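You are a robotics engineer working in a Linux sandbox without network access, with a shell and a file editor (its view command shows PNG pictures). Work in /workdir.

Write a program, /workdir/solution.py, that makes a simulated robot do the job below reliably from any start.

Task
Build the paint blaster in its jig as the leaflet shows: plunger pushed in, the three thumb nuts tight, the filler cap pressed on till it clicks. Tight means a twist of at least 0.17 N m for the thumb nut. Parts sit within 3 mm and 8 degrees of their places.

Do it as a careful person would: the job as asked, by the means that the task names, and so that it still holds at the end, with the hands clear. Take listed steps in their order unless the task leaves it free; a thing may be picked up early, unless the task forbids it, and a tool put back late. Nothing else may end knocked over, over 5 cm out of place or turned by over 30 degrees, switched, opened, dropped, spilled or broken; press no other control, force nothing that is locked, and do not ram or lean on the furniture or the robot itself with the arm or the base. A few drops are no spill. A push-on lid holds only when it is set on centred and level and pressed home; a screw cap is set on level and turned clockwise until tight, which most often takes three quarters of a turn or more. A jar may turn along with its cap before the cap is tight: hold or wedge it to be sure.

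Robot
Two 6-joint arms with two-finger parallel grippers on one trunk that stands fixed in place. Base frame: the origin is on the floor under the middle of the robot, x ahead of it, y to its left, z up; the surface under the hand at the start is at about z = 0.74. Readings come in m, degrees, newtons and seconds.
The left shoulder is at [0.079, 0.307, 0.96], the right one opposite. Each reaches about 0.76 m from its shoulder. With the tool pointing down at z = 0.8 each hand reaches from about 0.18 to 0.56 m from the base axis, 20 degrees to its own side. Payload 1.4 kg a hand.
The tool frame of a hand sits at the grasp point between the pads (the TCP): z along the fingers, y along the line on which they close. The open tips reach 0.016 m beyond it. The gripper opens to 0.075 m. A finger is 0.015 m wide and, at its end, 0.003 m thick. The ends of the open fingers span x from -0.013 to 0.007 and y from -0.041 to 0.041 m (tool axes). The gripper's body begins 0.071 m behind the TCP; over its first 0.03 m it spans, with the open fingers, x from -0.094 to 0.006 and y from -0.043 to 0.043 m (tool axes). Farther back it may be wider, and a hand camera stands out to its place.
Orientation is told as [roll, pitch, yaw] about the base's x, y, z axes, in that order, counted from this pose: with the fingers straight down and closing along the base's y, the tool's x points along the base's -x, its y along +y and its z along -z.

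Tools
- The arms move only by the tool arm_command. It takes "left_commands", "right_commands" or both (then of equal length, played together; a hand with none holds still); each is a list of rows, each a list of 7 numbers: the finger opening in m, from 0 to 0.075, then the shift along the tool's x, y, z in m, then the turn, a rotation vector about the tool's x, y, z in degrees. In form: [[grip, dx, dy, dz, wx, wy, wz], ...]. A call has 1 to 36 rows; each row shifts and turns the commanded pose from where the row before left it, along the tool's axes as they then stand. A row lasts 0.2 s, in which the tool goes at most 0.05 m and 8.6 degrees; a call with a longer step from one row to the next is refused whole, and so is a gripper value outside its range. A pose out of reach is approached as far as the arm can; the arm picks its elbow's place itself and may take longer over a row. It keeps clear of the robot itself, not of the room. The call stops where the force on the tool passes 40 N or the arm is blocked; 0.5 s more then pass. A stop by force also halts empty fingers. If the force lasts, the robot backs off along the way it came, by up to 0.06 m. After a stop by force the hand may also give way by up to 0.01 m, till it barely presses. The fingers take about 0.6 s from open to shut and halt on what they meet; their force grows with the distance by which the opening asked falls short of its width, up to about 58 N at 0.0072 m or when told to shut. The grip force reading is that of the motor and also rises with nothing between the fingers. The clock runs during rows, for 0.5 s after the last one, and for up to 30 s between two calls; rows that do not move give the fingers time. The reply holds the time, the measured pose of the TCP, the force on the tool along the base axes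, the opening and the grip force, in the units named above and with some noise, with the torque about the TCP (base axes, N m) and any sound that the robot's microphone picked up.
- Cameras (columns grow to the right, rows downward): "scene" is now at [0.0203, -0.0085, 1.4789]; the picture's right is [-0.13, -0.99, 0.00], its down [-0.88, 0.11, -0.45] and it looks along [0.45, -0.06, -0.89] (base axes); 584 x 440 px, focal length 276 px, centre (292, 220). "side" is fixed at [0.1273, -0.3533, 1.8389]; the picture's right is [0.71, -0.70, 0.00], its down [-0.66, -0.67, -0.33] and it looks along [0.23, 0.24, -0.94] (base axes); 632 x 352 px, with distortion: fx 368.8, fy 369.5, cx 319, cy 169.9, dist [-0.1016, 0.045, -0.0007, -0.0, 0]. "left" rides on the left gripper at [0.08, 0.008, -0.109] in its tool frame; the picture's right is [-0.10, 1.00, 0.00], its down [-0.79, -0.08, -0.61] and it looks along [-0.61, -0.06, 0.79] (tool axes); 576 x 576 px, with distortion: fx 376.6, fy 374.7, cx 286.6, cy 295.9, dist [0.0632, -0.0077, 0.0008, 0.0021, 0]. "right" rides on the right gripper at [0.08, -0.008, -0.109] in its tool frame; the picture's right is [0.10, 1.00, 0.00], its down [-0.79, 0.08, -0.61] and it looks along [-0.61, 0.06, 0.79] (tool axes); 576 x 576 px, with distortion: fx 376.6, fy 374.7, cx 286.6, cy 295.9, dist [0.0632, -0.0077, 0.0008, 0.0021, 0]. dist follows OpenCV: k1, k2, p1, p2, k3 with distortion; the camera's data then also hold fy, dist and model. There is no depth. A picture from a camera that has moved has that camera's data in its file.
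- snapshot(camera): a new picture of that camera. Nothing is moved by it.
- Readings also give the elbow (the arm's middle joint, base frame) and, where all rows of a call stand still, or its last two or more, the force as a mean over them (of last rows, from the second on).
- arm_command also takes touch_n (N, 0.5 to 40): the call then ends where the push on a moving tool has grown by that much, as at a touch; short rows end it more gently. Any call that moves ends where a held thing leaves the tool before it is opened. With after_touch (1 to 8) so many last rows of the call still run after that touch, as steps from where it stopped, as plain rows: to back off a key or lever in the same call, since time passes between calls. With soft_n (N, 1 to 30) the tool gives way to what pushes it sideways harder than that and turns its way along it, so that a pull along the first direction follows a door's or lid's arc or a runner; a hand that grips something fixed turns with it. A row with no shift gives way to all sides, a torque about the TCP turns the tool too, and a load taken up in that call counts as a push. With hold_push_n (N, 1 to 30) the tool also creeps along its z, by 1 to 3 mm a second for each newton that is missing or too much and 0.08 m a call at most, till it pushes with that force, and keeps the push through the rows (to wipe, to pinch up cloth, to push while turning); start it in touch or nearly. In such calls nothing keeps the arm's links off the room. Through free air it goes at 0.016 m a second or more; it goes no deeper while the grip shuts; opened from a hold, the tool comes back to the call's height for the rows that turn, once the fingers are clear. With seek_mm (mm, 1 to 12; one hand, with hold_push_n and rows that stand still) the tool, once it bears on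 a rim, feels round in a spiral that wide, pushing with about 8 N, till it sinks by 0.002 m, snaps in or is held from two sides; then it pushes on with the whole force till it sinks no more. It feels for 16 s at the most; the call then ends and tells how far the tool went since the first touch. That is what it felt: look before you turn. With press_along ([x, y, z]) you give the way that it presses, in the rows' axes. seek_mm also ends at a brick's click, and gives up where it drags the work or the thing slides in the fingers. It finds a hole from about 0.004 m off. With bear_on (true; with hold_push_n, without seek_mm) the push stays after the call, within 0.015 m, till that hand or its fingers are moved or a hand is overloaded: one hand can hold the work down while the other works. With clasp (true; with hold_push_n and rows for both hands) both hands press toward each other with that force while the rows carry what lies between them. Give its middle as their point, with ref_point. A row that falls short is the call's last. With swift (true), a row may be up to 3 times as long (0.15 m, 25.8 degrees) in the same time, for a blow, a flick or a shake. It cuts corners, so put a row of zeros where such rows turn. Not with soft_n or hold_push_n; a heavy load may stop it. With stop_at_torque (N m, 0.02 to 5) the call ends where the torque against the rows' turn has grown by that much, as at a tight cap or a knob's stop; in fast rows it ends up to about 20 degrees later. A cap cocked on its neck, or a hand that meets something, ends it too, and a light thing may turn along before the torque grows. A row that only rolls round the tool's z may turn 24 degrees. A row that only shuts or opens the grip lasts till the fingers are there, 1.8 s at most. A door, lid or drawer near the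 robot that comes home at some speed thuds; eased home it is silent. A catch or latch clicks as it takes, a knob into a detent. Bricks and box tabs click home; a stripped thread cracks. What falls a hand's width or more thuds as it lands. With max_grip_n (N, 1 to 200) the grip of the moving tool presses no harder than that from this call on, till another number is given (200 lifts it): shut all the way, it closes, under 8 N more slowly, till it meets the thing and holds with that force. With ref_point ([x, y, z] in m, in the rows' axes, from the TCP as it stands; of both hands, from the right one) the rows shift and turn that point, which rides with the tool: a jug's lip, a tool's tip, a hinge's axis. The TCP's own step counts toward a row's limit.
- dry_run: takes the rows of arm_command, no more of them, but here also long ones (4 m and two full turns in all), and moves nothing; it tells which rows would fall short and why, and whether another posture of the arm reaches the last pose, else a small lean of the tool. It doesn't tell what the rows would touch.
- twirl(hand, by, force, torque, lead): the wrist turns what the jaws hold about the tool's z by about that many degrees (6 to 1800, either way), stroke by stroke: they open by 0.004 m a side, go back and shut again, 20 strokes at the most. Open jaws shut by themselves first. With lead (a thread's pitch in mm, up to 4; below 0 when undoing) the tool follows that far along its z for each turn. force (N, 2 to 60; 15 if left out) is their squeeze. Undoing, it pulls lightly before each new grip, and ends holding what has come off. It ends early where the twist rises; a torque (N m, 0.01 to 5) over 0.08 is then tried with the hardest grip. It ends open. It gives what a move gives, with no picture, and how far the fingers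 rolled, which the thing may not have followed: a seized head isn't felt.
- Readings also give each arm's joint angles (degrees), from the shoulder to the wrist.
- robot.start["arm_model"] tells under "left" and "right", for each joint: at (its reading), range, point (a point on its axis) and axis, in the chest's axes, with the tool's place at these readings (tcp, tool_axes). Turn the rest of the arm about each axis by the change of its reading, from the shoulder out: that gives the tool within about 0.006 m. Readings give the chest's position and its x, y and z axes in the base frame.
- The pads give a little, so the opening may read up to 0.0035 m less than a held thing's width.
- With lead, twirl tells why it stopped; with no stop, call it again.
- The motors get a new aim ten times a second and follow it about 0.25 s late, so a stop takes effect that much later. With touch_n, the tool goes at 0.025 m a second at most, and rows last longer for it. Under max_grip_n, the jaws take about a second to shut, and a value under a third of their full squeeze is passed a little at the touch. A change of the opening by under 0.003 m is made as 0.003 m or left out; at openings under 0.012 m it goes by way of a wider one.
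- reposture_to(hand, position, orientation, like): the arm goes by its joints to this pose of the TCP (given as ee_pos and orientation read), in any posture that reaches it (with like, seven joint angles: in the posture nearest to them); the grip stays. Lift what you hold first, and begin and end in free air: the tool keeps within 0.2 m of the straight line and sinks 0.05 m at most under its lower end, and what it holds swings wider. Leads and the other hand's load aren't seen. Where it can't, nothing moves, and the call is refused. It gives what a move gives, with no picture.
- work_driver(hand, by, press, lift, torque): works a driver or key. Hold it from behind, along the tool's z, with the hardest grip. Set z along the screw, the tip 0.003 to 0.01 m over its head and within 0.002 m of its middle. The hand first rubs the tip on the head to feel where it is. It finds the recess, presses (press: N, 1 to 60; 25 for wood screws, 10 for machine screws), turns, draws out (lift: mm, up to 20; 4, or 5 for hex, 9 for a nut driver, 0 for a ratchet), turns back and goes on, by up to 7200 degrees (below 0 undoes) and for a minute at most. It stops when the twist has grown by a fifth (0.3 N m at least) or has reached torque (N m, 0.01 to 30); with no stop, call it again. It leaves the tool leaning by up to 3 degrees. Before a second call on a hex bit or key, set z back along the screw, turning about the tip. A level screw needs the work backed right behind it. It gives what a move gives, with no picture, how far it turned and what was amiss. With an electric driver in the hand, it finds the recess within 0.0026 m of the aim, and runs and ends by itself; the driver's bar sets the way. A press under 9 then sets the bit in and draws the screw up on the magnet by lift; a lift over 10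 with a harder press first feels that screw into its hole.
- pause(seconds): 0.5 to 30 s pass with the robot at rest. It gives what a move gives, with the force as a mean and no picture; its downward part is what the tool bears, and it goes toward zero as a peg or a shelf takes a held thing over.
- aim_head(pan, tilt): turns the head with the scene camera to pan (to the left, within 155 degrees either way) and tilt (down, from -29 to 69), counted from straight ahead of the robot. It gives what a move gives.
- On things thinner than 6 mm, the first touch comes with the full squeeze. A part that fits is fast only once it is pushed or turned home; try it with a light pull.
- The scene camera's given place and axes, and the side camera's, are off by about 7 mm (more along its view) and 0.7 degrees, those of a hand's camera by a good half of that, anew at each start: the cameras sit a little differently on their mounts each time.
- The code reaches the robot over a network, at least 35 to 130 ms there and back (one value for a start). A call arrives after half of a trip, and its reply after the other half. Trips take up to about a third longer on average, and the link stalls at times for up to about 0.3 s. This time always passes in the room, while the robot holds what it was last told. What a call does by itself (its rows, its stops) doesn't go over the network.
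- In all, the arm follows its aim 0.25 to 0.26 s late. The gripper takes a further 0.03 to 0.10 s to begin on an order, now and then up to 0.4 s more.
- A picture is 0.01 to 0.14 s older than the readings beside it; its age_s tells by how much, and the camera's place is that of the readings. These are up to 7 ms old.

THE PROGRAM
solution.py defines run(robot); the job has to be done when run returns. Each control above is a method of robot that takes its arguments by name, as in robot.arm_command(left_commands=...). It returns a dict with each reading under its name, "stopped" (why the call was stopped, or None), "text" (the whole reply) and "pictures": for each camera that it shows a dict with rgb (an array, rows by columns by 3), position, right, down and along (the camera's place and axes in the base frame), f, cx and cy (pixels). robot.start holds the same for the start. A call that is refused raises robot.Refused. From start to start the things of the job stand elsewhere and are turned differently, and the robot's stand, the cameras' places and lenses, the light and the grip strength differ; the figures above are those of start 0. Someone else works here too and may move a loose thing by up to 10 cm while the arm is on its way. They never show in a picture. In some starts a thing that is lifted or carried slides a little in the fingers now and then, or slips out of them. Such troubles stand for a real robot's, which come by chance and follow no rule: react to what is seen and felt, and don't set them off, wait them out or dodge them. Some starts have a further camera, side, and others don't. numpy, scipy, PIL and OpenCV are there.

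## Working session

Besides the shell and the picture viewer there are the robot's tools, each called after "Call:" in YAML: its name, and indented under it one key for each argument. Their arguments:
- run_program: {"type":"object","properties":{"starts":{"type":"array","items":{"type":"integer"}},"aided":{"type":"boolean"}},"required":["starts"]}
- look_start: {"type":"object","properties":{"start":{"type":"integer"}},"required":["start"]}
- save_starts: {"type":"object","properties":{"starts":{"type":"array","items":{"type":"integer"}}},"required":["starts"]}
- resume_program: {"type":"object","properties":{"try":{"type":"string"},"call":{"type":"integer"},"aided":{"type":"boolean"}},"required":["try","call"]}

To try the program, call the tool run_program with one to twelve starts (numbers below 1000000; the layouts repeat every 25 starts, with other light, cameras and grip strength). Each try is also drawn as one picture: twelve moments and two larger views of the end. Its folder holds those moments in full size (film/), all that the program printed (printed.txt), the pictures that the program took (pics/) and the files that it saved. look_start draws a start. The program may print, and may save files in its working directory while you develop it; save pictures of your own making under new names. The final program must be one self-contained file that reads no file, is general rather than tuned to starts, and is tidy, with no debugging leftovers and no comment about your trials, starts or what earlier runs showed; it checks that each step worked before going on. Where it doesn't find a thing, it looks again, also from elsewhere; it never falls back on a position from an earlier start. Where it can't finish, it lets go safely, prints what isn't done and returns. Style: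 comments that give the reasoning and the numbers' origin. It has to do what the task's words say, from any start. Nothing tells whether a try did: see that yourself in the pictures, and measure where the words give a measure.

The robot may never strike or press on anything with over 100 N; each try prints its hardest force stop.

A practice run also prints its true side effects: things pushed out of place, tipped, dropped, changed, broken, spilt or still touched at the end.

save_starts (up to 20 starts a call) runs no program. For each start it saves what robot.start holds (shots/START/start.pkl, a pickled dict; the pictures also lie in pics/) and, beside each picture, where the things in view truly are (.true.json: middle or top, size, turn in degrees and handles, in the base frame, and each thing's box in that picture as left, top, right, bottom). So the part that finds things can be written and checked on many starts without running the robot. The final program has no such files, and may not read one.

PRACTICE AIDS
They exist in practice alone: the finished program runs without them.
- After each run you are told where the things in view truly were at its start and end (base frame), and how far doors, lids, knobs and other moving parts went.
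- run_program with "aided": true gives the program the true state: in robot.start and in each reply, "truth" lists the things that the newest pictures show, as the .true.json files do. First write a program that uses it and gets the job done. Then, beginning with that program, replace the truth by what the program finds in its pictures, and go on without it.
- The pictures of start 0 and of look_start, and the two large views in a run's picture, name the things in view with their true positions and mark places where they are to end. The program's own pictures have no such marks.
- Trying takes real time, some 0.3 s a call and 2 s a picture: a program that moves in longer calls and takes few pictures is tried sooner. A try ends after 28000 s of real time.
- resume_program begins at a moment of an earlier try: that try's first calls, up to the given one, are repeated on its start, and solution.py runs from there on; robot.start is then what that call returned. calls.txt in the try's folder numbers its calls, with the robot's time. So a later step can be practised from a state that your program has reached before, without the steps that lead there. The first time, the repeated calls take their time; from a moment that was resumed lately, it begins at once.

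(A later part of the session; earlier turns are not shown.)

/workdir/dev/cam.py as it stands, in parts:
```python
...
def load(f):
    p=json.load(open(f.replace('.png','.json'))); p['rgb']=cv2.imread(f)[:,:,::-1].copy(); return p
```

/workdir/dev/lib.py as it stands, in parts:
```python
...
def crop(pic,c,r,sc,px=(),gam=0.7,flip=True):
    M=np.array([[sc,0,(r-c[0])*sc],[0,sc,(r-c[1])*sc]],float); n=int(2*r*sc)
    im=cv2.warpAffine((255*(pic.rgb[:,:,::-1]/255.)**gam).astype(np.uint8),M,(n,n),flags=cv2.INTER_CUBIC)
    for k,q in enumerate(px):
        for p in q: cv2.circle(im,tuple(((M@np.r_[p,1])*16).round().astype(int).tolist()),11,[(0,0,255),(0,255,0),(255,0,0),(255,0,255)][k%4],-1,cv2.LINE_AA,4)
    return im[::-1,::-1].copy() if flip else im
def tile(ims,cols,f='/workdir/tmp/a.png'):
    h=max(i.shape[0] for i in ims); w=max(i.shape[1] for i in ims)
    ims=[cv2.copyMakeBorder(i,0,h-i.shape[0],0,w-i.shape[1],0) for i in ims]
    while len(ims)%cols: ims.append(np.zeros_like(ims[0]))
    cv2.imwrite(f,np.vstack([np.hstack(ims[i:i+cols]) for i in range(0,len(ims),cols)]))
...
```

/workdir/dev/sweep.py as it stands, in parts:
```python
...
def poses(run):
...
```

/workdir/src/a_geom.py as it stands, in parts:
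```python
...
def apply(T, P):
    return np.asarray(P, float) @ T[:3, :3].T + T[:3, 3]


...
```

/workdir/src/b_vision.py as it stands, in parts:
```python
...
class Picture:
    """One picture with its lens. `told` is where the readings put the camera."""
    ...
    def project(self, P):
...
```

Call:
run_program:
  starts: [4,10]
  aided: true

```text
start 4: the program ran to its end; ended at 119 s after 119 calls; force stops 0; side effects: none; picture: runs/009_start4/film.png
truly, at the start (base frame, m): pump cylinder middle [0.614, -0.063, 0.754], turned -79.0 degrees; blaster plunger middle [0.481, 0.301, 0.749], turned 79.0 degrees; valve block middle [0.484, -0.266, 0.753], turned 46.0 degrees; blaster barrel middle [0.34, -0.438, 0.748], turned 106.0 degrees; nozzle middle [0.61, -0.141, 0.749], turned 152.0 degrees; blaster trigger middle [0.68, -0.371, 0.746], turned 30.0 degrees; trigger spring middle [0.644, 0.098, 0.746], turned -178.0 degrees; air chamber middle [0.366, -0.233, 0.753], turned -2.0 degrees; blaster tank middle [0.259, 0.01, 0.761], turned -119.0 degrees; blaster cover middle [0.348, 0.344, 0.754], turned -91.0 degrees; filler cap middle [0.428, -0.382, 0.746], turned 77.0 degrees; thumb nut middle [0.558, -0.229, 0.745], turned -12.0 degrees; thumb nut middle [0.495, -0.344, 0.745], turned -152.0 degrees; thumb nut middle [0.584, -0.297, 0.745], turned 35.0 degrees; studded blaster shell middle [0.425, 0.016, 0.771], turned -90.0 degrees
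truly, at the end (base frame, m): pump cylinder middle [0.614, -0.063, 0.754], turned -79.0 degrees; blaster plunger middle [0.481, 0.301, 0.749], turned 79.0 degrees; valve block middle [0.484, -0.266, 0.753], turned 46.0 degrees; blaster barrel middle [0.34, -0.438, 0.748], turned 106.0 degrees; nozzle middle [0.61, -0.141, 0.749], turned 152.0 degrees; blaster trigger middle [0.68, -0.371, 0.746], turned 30.0 degrees; air chamber middle [0.366, -0.233, 0.753], turned -2.0 degrees; blaster tank middle [0.259, 0.01, 0.761], turned -119.0 degrees; blaster cover middle [0.348, 0.344, 0.754], turned -91.0 degrees; filler cap middle [0.428, -0.382, 0.746], turned 77.0 degrees; thumb nut middle [0.558, -0.229, 0.745], turned -12.0 degrees; thumb nut middle [0.495, -0.344, 0.745], turned -152.0 degrees; thumb nut middle [0.584, -0.297, 0.745], turned 35.0 degrees; plunger rest middle [0.55, 0.365, 0.745], turned -90.0 degrees
blaster plunger 3 {'name': 'blaster plunger', 'centre': [0.481, 0.301, 0.749], 'size': [0.096, 0.022, 0.022], 'yaw': 79.0, 'tilt': 4, 'foot_top_z': [0.734, 0.763]}
air chamber 25 {'name': 'air chamber', 'centre': [0.366, -0.233, 0.753], 'size': [0.022, 0.042, 0.026], 'yaw': -2.0, 'tilt': 0, 'foot_top_z': [0.74, 0.766]}
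filler cap 43 {'name': 'filler cap', 'centre': [0.428, -0.382, 0.746], 'size': [0.023, 0.023, 0.012], 'yaw': 77.0, 'tilt': 0, 'foot_top_z': [0.74, 0.752]}
valve block 61 {'name': 'valve block', 'centre': [0.484, -0.266, 0.753], 'size': [0.035, 0.05, 0.025], 'yaw': 46.0, 'tilt': 0, 'foot_top_z': [0.74, 0.765]}
blaster barrel 83 {'name': 'blaster barrel', 'centre': [0.34, -0.438, 0.748], 'size': [0.074, 0.016, 0.016], 'yaw': 106.0, 'tilt': 0, 'foot_top_z': [0.74, 0.756]}
blaster cover 101 {'name': 'blaster cover', 'centre': [0.348, 0.344, 0.754], 'size': [0.233, 0.15, 0.027], 'yaw': -91.0, 'tilt': 0, 'foot_top_z': [0.74, 0.767]}

start 10: the program ran to its end; ended at 127 s after 133 calls; force stops 0; side effects: none; picture: runs/009_start10/film.png
truly, at the start (base frame, m): pump cylinder middle [0.359, -0.241, 0.754], turned 5.0 degrees; blaster plunger middle [0.63, 0.321, 0.749], turned -54.0 degrees; valve block middle [0.479, -0.32, 0.753], turned 117.0 degrees; blaster barrel middle [0.265, -0.211, 0.748], turned -44.0 degrees; nozzle middle [0.268, -0.311, 0.749], turned -77.0 degrees; blaster trigger middle [0.477, -0.151, 0.746], turned 85.0 degrees; trigger spring middle [0.525, 0.269, 0.746], turned -58.0 degrees; air chamber middle [0.597, -0.088, 0.753], turned -178.0 degrees; blaster tank middle [0.243, 0.176, 0.761], turned -101.0 degrees; blaster cover middle [0.278, 0.37, 0.754], turned -88.0 degrees; filler cap middle [0.56, -0.193, 0.746], turned -83.0 degrees; thumb nut middle [0.571, 0.038, 0.745], turned 138.0 degrees; thumb nut middle [0.222, -0.018, 0.745], turned 160.0 degrees; thumb nut middle [0.282, -0.402, 0.745], turned 129.0 degrees; studded blaster shell middle [0.375, 0.066, 0.771], turned -90.0 degrees; plunger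 rest middle [0.5, 0.415, 0.745], turned -90.0 degrees
truly, at the end (base frame, m): pump cylinder middle [0.359, -0.241, 0.754], turned 5.0 degrees; blaster plunger middle [0.63, 0.321, 0.749], turned -54.0 degrees; valve block middle [0.479, -0.32, 0.753], turned 117.0 degrees; blaster barrel middle [0.265, -0.211, 0.748], turned -44.0 degrees; nozzle middle [0.268, -0.311, 0.749], turned -77.0 degrees; blaster trigger middle [0.57, -0.145, 0.746], turned 84.0 degrees; trigger spring middle [0.525, 0.269, 0.746], turned -58.0 degrees; air chamber middle [0.597, -0.088, 0.753], turned -178.0 degrees; blaster tank middle [0.243, 0.176, 0.761], turned -101.0 degrees; blaster cover middle [0.278, 0.37, 0.754], turned -88.0 degrees; filler cap middle [0.56, -0.193, 0.746], turned -83.0 degrees; thumb nut middle [0.571, 0.038, 0.745], turned 138.0 degrees; thumb nut middle [0.222, -0.018, 0.745], turned 160.0 degrees; thumb nut middle [0.282, -0.402, 0.745], turned 129.0 degrees; studded blaster shell middle [0.375, 0.066, 0.771], turned -90.0 degrees; blaster leaflet middle [0.732, 0.041, 0.873], turned -93.0 degrees
pump cylinder 3 {'name': 'pump cylinder', 'centre': [0.359, -0.241, 0.754], 'size': [0.08, 0.028, 0.028], 'yaw': 5.0, 'tilt': 0, 'foot_top_z': [0.74, 0.768]}
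blaster trigger 21 {'name': 'blaster trigger', 'centre': [0.477, -0.151, 0.746], 'size': [0.016, 0.063, 0.012], 'yaw': 85.0, 'tilt': 0, 'foot_top_z': [0.74, 0.752]}
nozzle 39 {'name': 'nozzle', 'centre': [0.268, -0.311, 0.749], 'size': [0.045, 0.018, 0.018], 'yaw': -77.0, 'tilt': 0, 'foot_top_z': [0.74, 0.758]}
trigger spring 57 {'name': 'trigger spring', 'centre': [0.525, 0.269, 0.746], 'size': [0.022, 0.013, 0.013], 'yaw': -58.0, 'tilt': 0, 'foot_top_z': [0.74, 0.753]}
blaster tank 75 {'name': 'blaster tank', 'centre': [0.243, 0.176, 0.761], 'size': [0.096, 0.062, 0.042], 'yaw': -101.0, 'tilt': 0, 'foot_top_z': [0.74, 0.782]}
thumb nut 93 {'name': 'thumb nut', 'centre': [0.222, -0.018, 0.745], 'size': [0.024, 0.024, 0.011], 'yaw': 160.0, 'tilt': 0, 'foot_top_z': [0.74, 0.751]}
refused left [0.38 0.06 0.93] [ 0.  0. 90.] it found no way there; nothing moved
```

```bash
cd /workdir/dev; cat > parts_data.py <<'E'
from lib import *
import collections
def part_views(runs=('../runs/009_start4','../runs/009_start10')):
    D=collections.defaultdict(list)
    for run in runs:
        st,L=pickle.load(open(run+'/log.pkl','rb'))
        for n,a,r,p in L:
            if 'part' in r: D[r['part']['name']].append((Picture(p[a['camera']]),r['part'],a['camera'],r))
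    return D
E
cat > t.py <<'E'
from parts_data import *
D=part_views()
def row(n,rad):
    ims=[]
    for p,t,h,r in D[n]:
        c=apply(inv(p.told),np.array([t['centre']])*1000); px=p.project(c)[0]; R=rad*376/c[0,2]
        ims.append(cv2.resize(crop(p,px,R,160/R),(320,320)))
    return (ims+[np.zeros_like(ims[0])]*6)[:6]
tile(sum([row(n,r) for n,r in (('blaster plunger',58),('pump cylinder',55),('valve block',42),('blaster barrel',50),('nozzle',34))],[]),6)
tile(sum([row(n,r) for n,r in (('blaster tank',62),('trigger spring',25),('filler cap',25),('thumb nut',25),('air chamber',38))],[]),6,'../tmp/b.png')
E
python3 t.py
```

```text
(no output)
```

View /workdir/tmp/a.png

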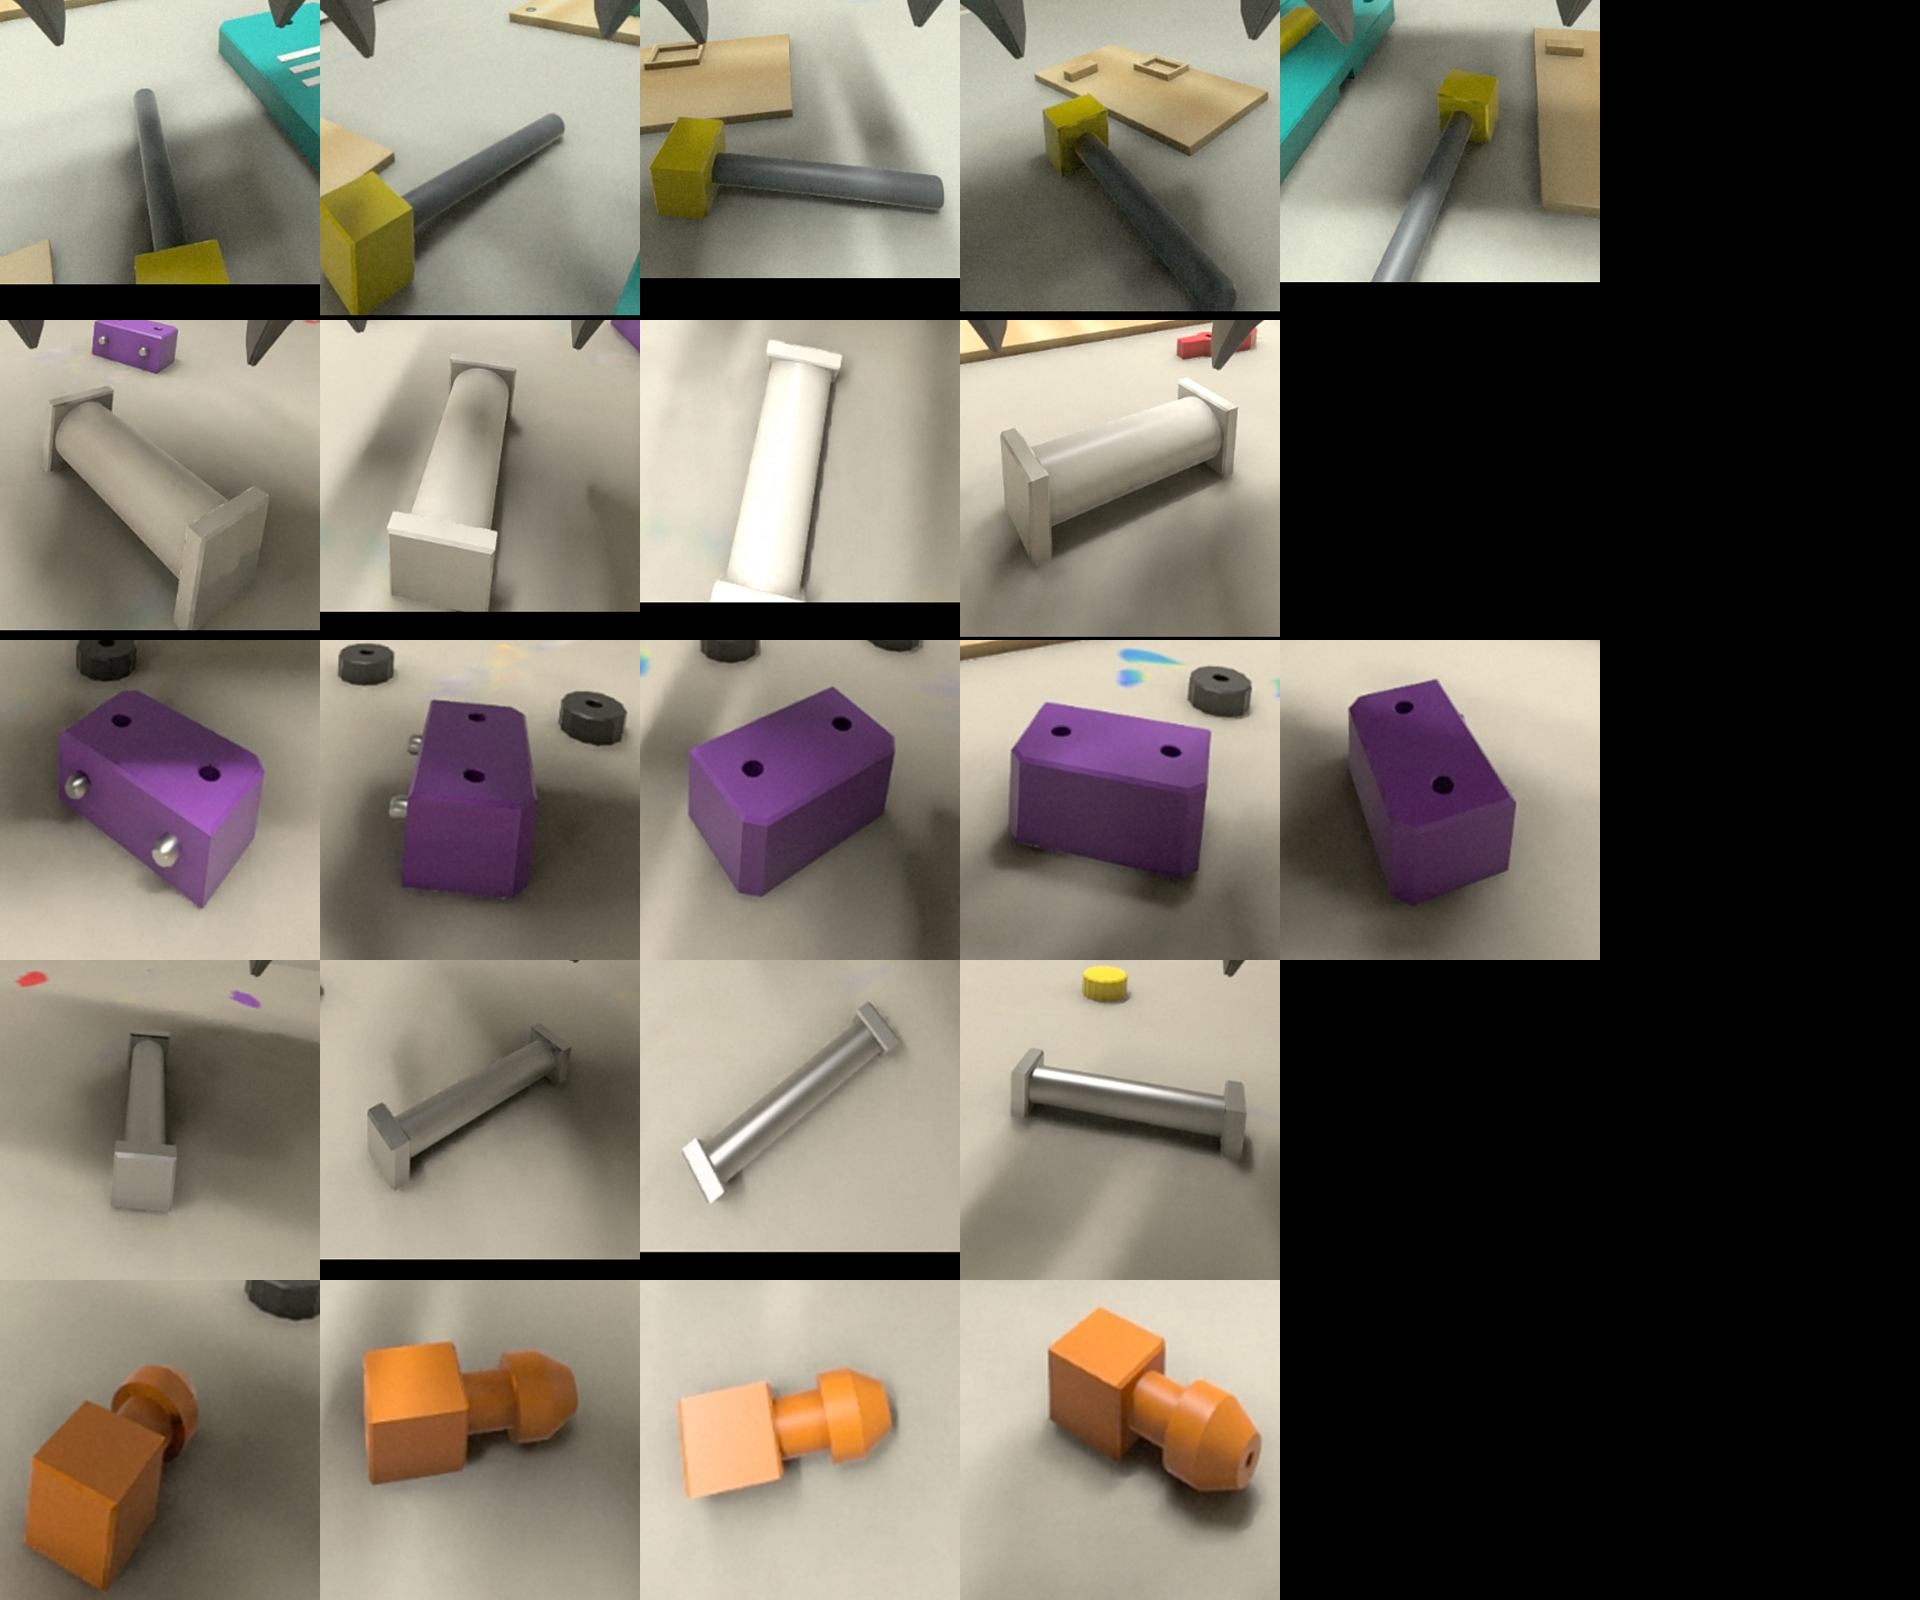

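View /workdir/tmp/b.png

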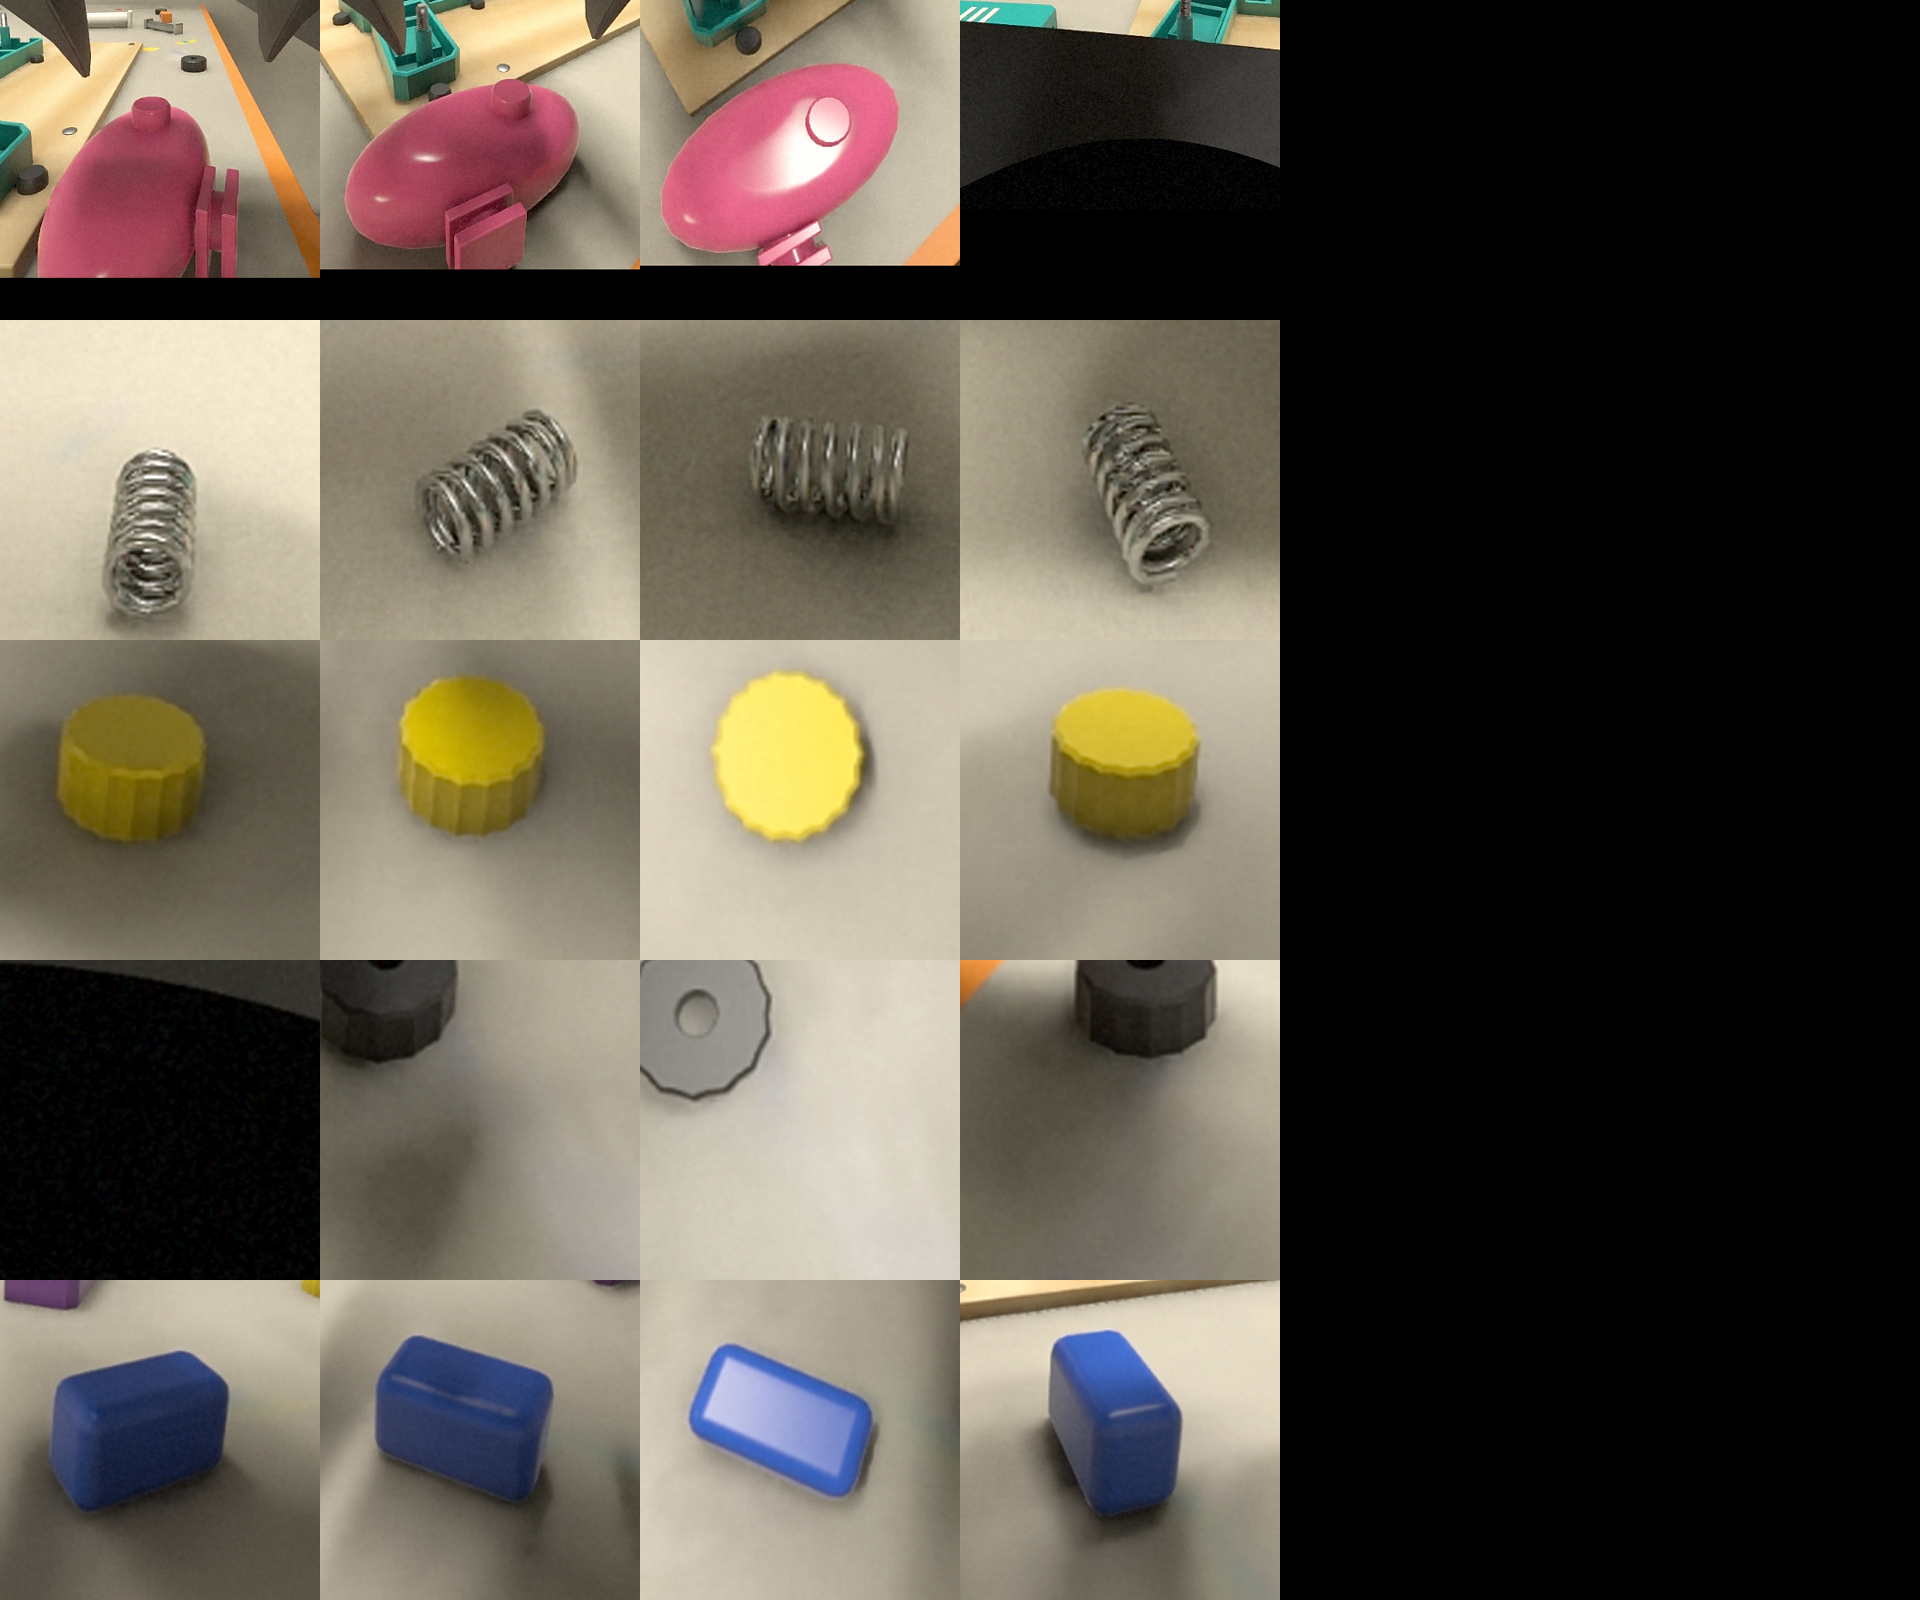

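```bash
cd /workdir/dev
cat > t.py <<'E'
from parts_data import *
D=part_views()
ims=[crop(p,(288,110),110,2) for p,t,h,r in D['gripper']]
for p,t,h,r in D['gripper']: print(r['left_orientation'],r['left_gripper_width'],p.project(apply(inv(p.told),np.array([r['left_ee_pos']])*1000)))
tile(ims,4)
E
python3 t.py
```

```text
[0.6, -0.7, -90.2] 0.0749 [[281.84 124.7 ]]
[-0.1, -0.6, -45.2] 0.0749 [[281.2  123.63]]
[0.3, 0.5, -0.2] 0.0749 [[284.1  115.93]]
[0.3, 0.1, 44.9] 0.0749 [[282.89 119.08]]
[0.3, 0.1, 44.9] 0.0749 [[282.73 119.28]]
[0.2, -0.3, -89.9] 0.0 [[280.56 121.94]]
[-0.1, 0.1, -0.3] 0.0 [[282.09 120.67]]
```

View /workdir/tmp/a.png

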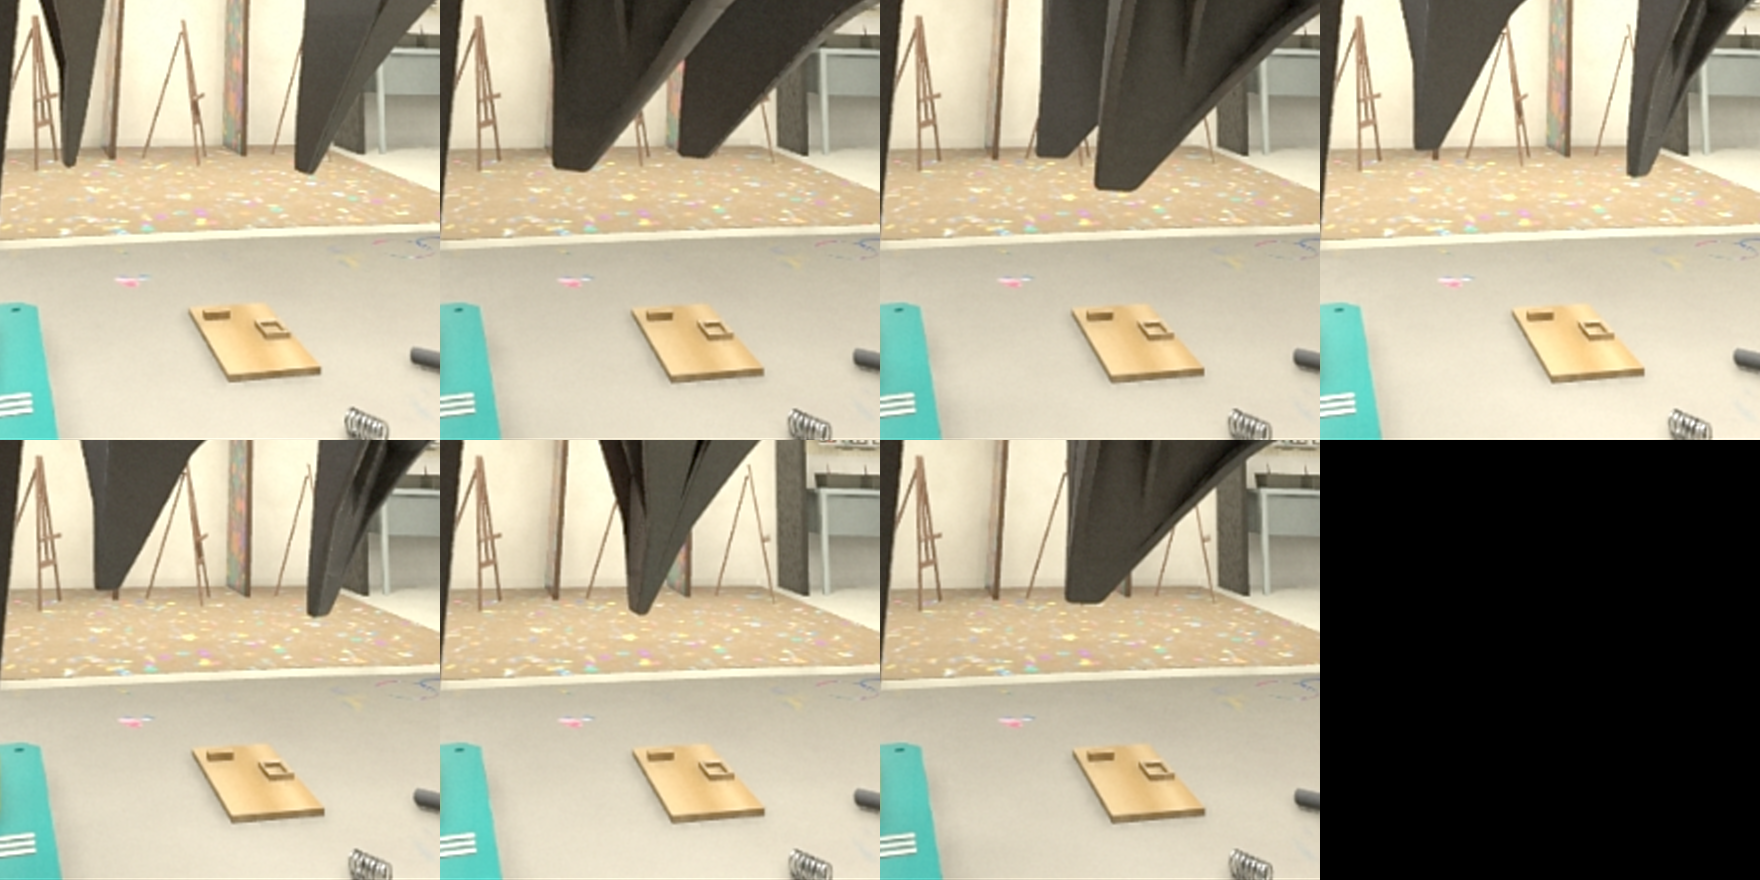

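```bash
cd /workdir; ls; ls src dev runs tmp; cat src/a_geom.py
```

```text
dev
pics
runs
shots
solution.py
src
start0
tmp
dev:
ba.py
cam.py
errfit.py
exp_base.py
kin.py
lib.py
mont.py
parts_data.py
rect.py
shellfit.py
shellfit2.py
sweep.py
t.py
truth.py

runs:
002_start1
004_start0
005_start0
006_start0
007_start0
008_start1
008_start10
009_start10
009_start4

src:
a_geom.py
b_vision.py

tmp:
a.png
b.png
c.png
leaf0.png
leaf1.png
leaf2.png
maskR.npy
o1
o2
shell.pkl
shell2.pkl
shell3.pkl
shell4.pkl
shell5.pkl
import cv2
import numpy as np
from scipy.spatial.transform import Rotation

# ---------------------------------------------------------------------------------------------
# Geometry. All lengths are in mm and all poses are 4 x 4 matrices; only Arm talks in metres.
# ---------------------------------------------------------------------------------------------
X, Y, Z = np.eye(3)


def unit(v):
    v = np.asarray(v, float)
    return v / np.maximum(np.linalg.norm(v, axis=-1, keepdims=True), 1e-12)


def rot(v):
    """Rotation matrix of a rotation vector in radians."""
    return cv2.Rodrigues(np.array(v, float))[0]


def rotvec(R):
    return Rotation.from_matrix(R[:3, :3]).as_rotvec()


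def pose(R=None, p=(0, 0, 0)):
    T = np.eye(4)
    T[:3, 3] = p
    if R is not None:
        T[:3, :3] = R
    return T


def shift(x=0.0, y=0.0, z=0.0):
    return pose(None, (x, y, z))


def turn(axis, degrees):
    return pose(rot(unit(axis) * np.radians(degrees)))


def flat(x, y, z, yaw):
    return shift(x, y, z) @ turn(Z, yaw)


def inv(T):
    return pose(T[:3, :3].T, -T[:3, :3].T @ T[:3, 3])


def apply(T, P):
    return np.asarray(P, float) @ T[:3, :3].T + T[:3, 3]


def twist(v):
    """The pose of a small motion: a shift in mm, then a rotation vector in radians."""
    return pose(rot(v[3:]), v[:3])


def untwist(T):
    return np.r_[T[:3, 3], rotvec(T)]


def yaw_of(T):
    return np.degrees(np.arctan2(T[1, 0], T[0, 0]))


def tilt_of(T):
    return np.degrees(np.arccos(np.clip(T[2, 2], -1, 1)))


def wrap(degrees, period=360.0):
    return (degrees + period / 2) % period - period / 2


def gap(A, B):
    """Distance in mm and angle in degrees between two poses."""
    d = untwist(inv(A) @ B)
    return np.linalg.norm(d[:3]), np.degrees(np.linalg.norm(d[3:]))


def square_up(R):
    u, _, vt = np.linalg.svd(np.array(R, float))
    return u @ vt


# A solid is convex and given as a stack of rings of points: an array (rings, corners, 3).
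def prism(outline, z0, z1):
    o = np.array(outline, float)
    return np.array([np.c_[o, np.full(len(o), z)] for z in (z0, z1)])


def box(x0, x1, y0, y1, z0, z1):
    return prism([(x0, y0), (x1, y0), (x1, y1), (x0, y1)], z0, z1)


def lathe(x, y, profile, n=16, phase=0.0):
    """Round solid about a vertical axis; the profile lists (radius, height)."""
    a = (np.arange(n) + phase) * 2 * np.pi / n
    return np.array([np.c_[x + r * np.cos(a), y + r * np.sin(a), np.full(n, z)] for r, z in profile])


def post(x, y, r, z0, z1, n=16):
    return lathe(x, y, [(r, z0), (r, z1)], n)


def along_x(solid):
    """Lay a solid down, so that its z becomes x (and its x, y become y, z)."""
    return solid[..., [2, 0, 1]]


def inset(outline, d):
    o = np.array(outline, float)
    t = unit(np.roll(o, -1, 0) - o)
    n = np.c_[-t[:, 1], t[:, 0]]
    m = np.roll(n, 1, 0)
    return o + d * (n + m) / (1 + (n * m).sum(1))[:, None]


def walls(outline, thick, z0, z1, notches=()):
    """Walls inside an anticlockwise outline. A notch is (side, axis, from, to, sill height)."""
    o, i = np.array(outline, float), inset(outline, thick)
    out = []
    for k in range(len(o)):
        k1 = (k + 1) % len(o)
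        a, b = o[k], i[k]
        for _, axis, c0, c1, sill in [n for n in notches if n[0] == k]:
            for c, top in ((c0, z1), (c1, sill)):
                a1, b1 = a.copy(), b.copy()
                a1[axis] = b1[axis] = c
                out.append(prism([a, a1, b1, b], z0, top))
                a, b = a1, b1
        out.append(prism([a, o[k1], i[k1], b], z0, z1))
    return out


def pocket(x, y, dx, dy, z0, z1, thick, yaw=0.0):
    """Low walls round an opening of dx by dy with its middle at x, y."""
    a, b = dx / 2 + thick, dy / 2 + thick
    return [apply(flat(x, y, 0, yaw), s) for s in walls([(-a, -b), (a, -b), (a, b), (-a, b)], thick, z0, z1)]
```

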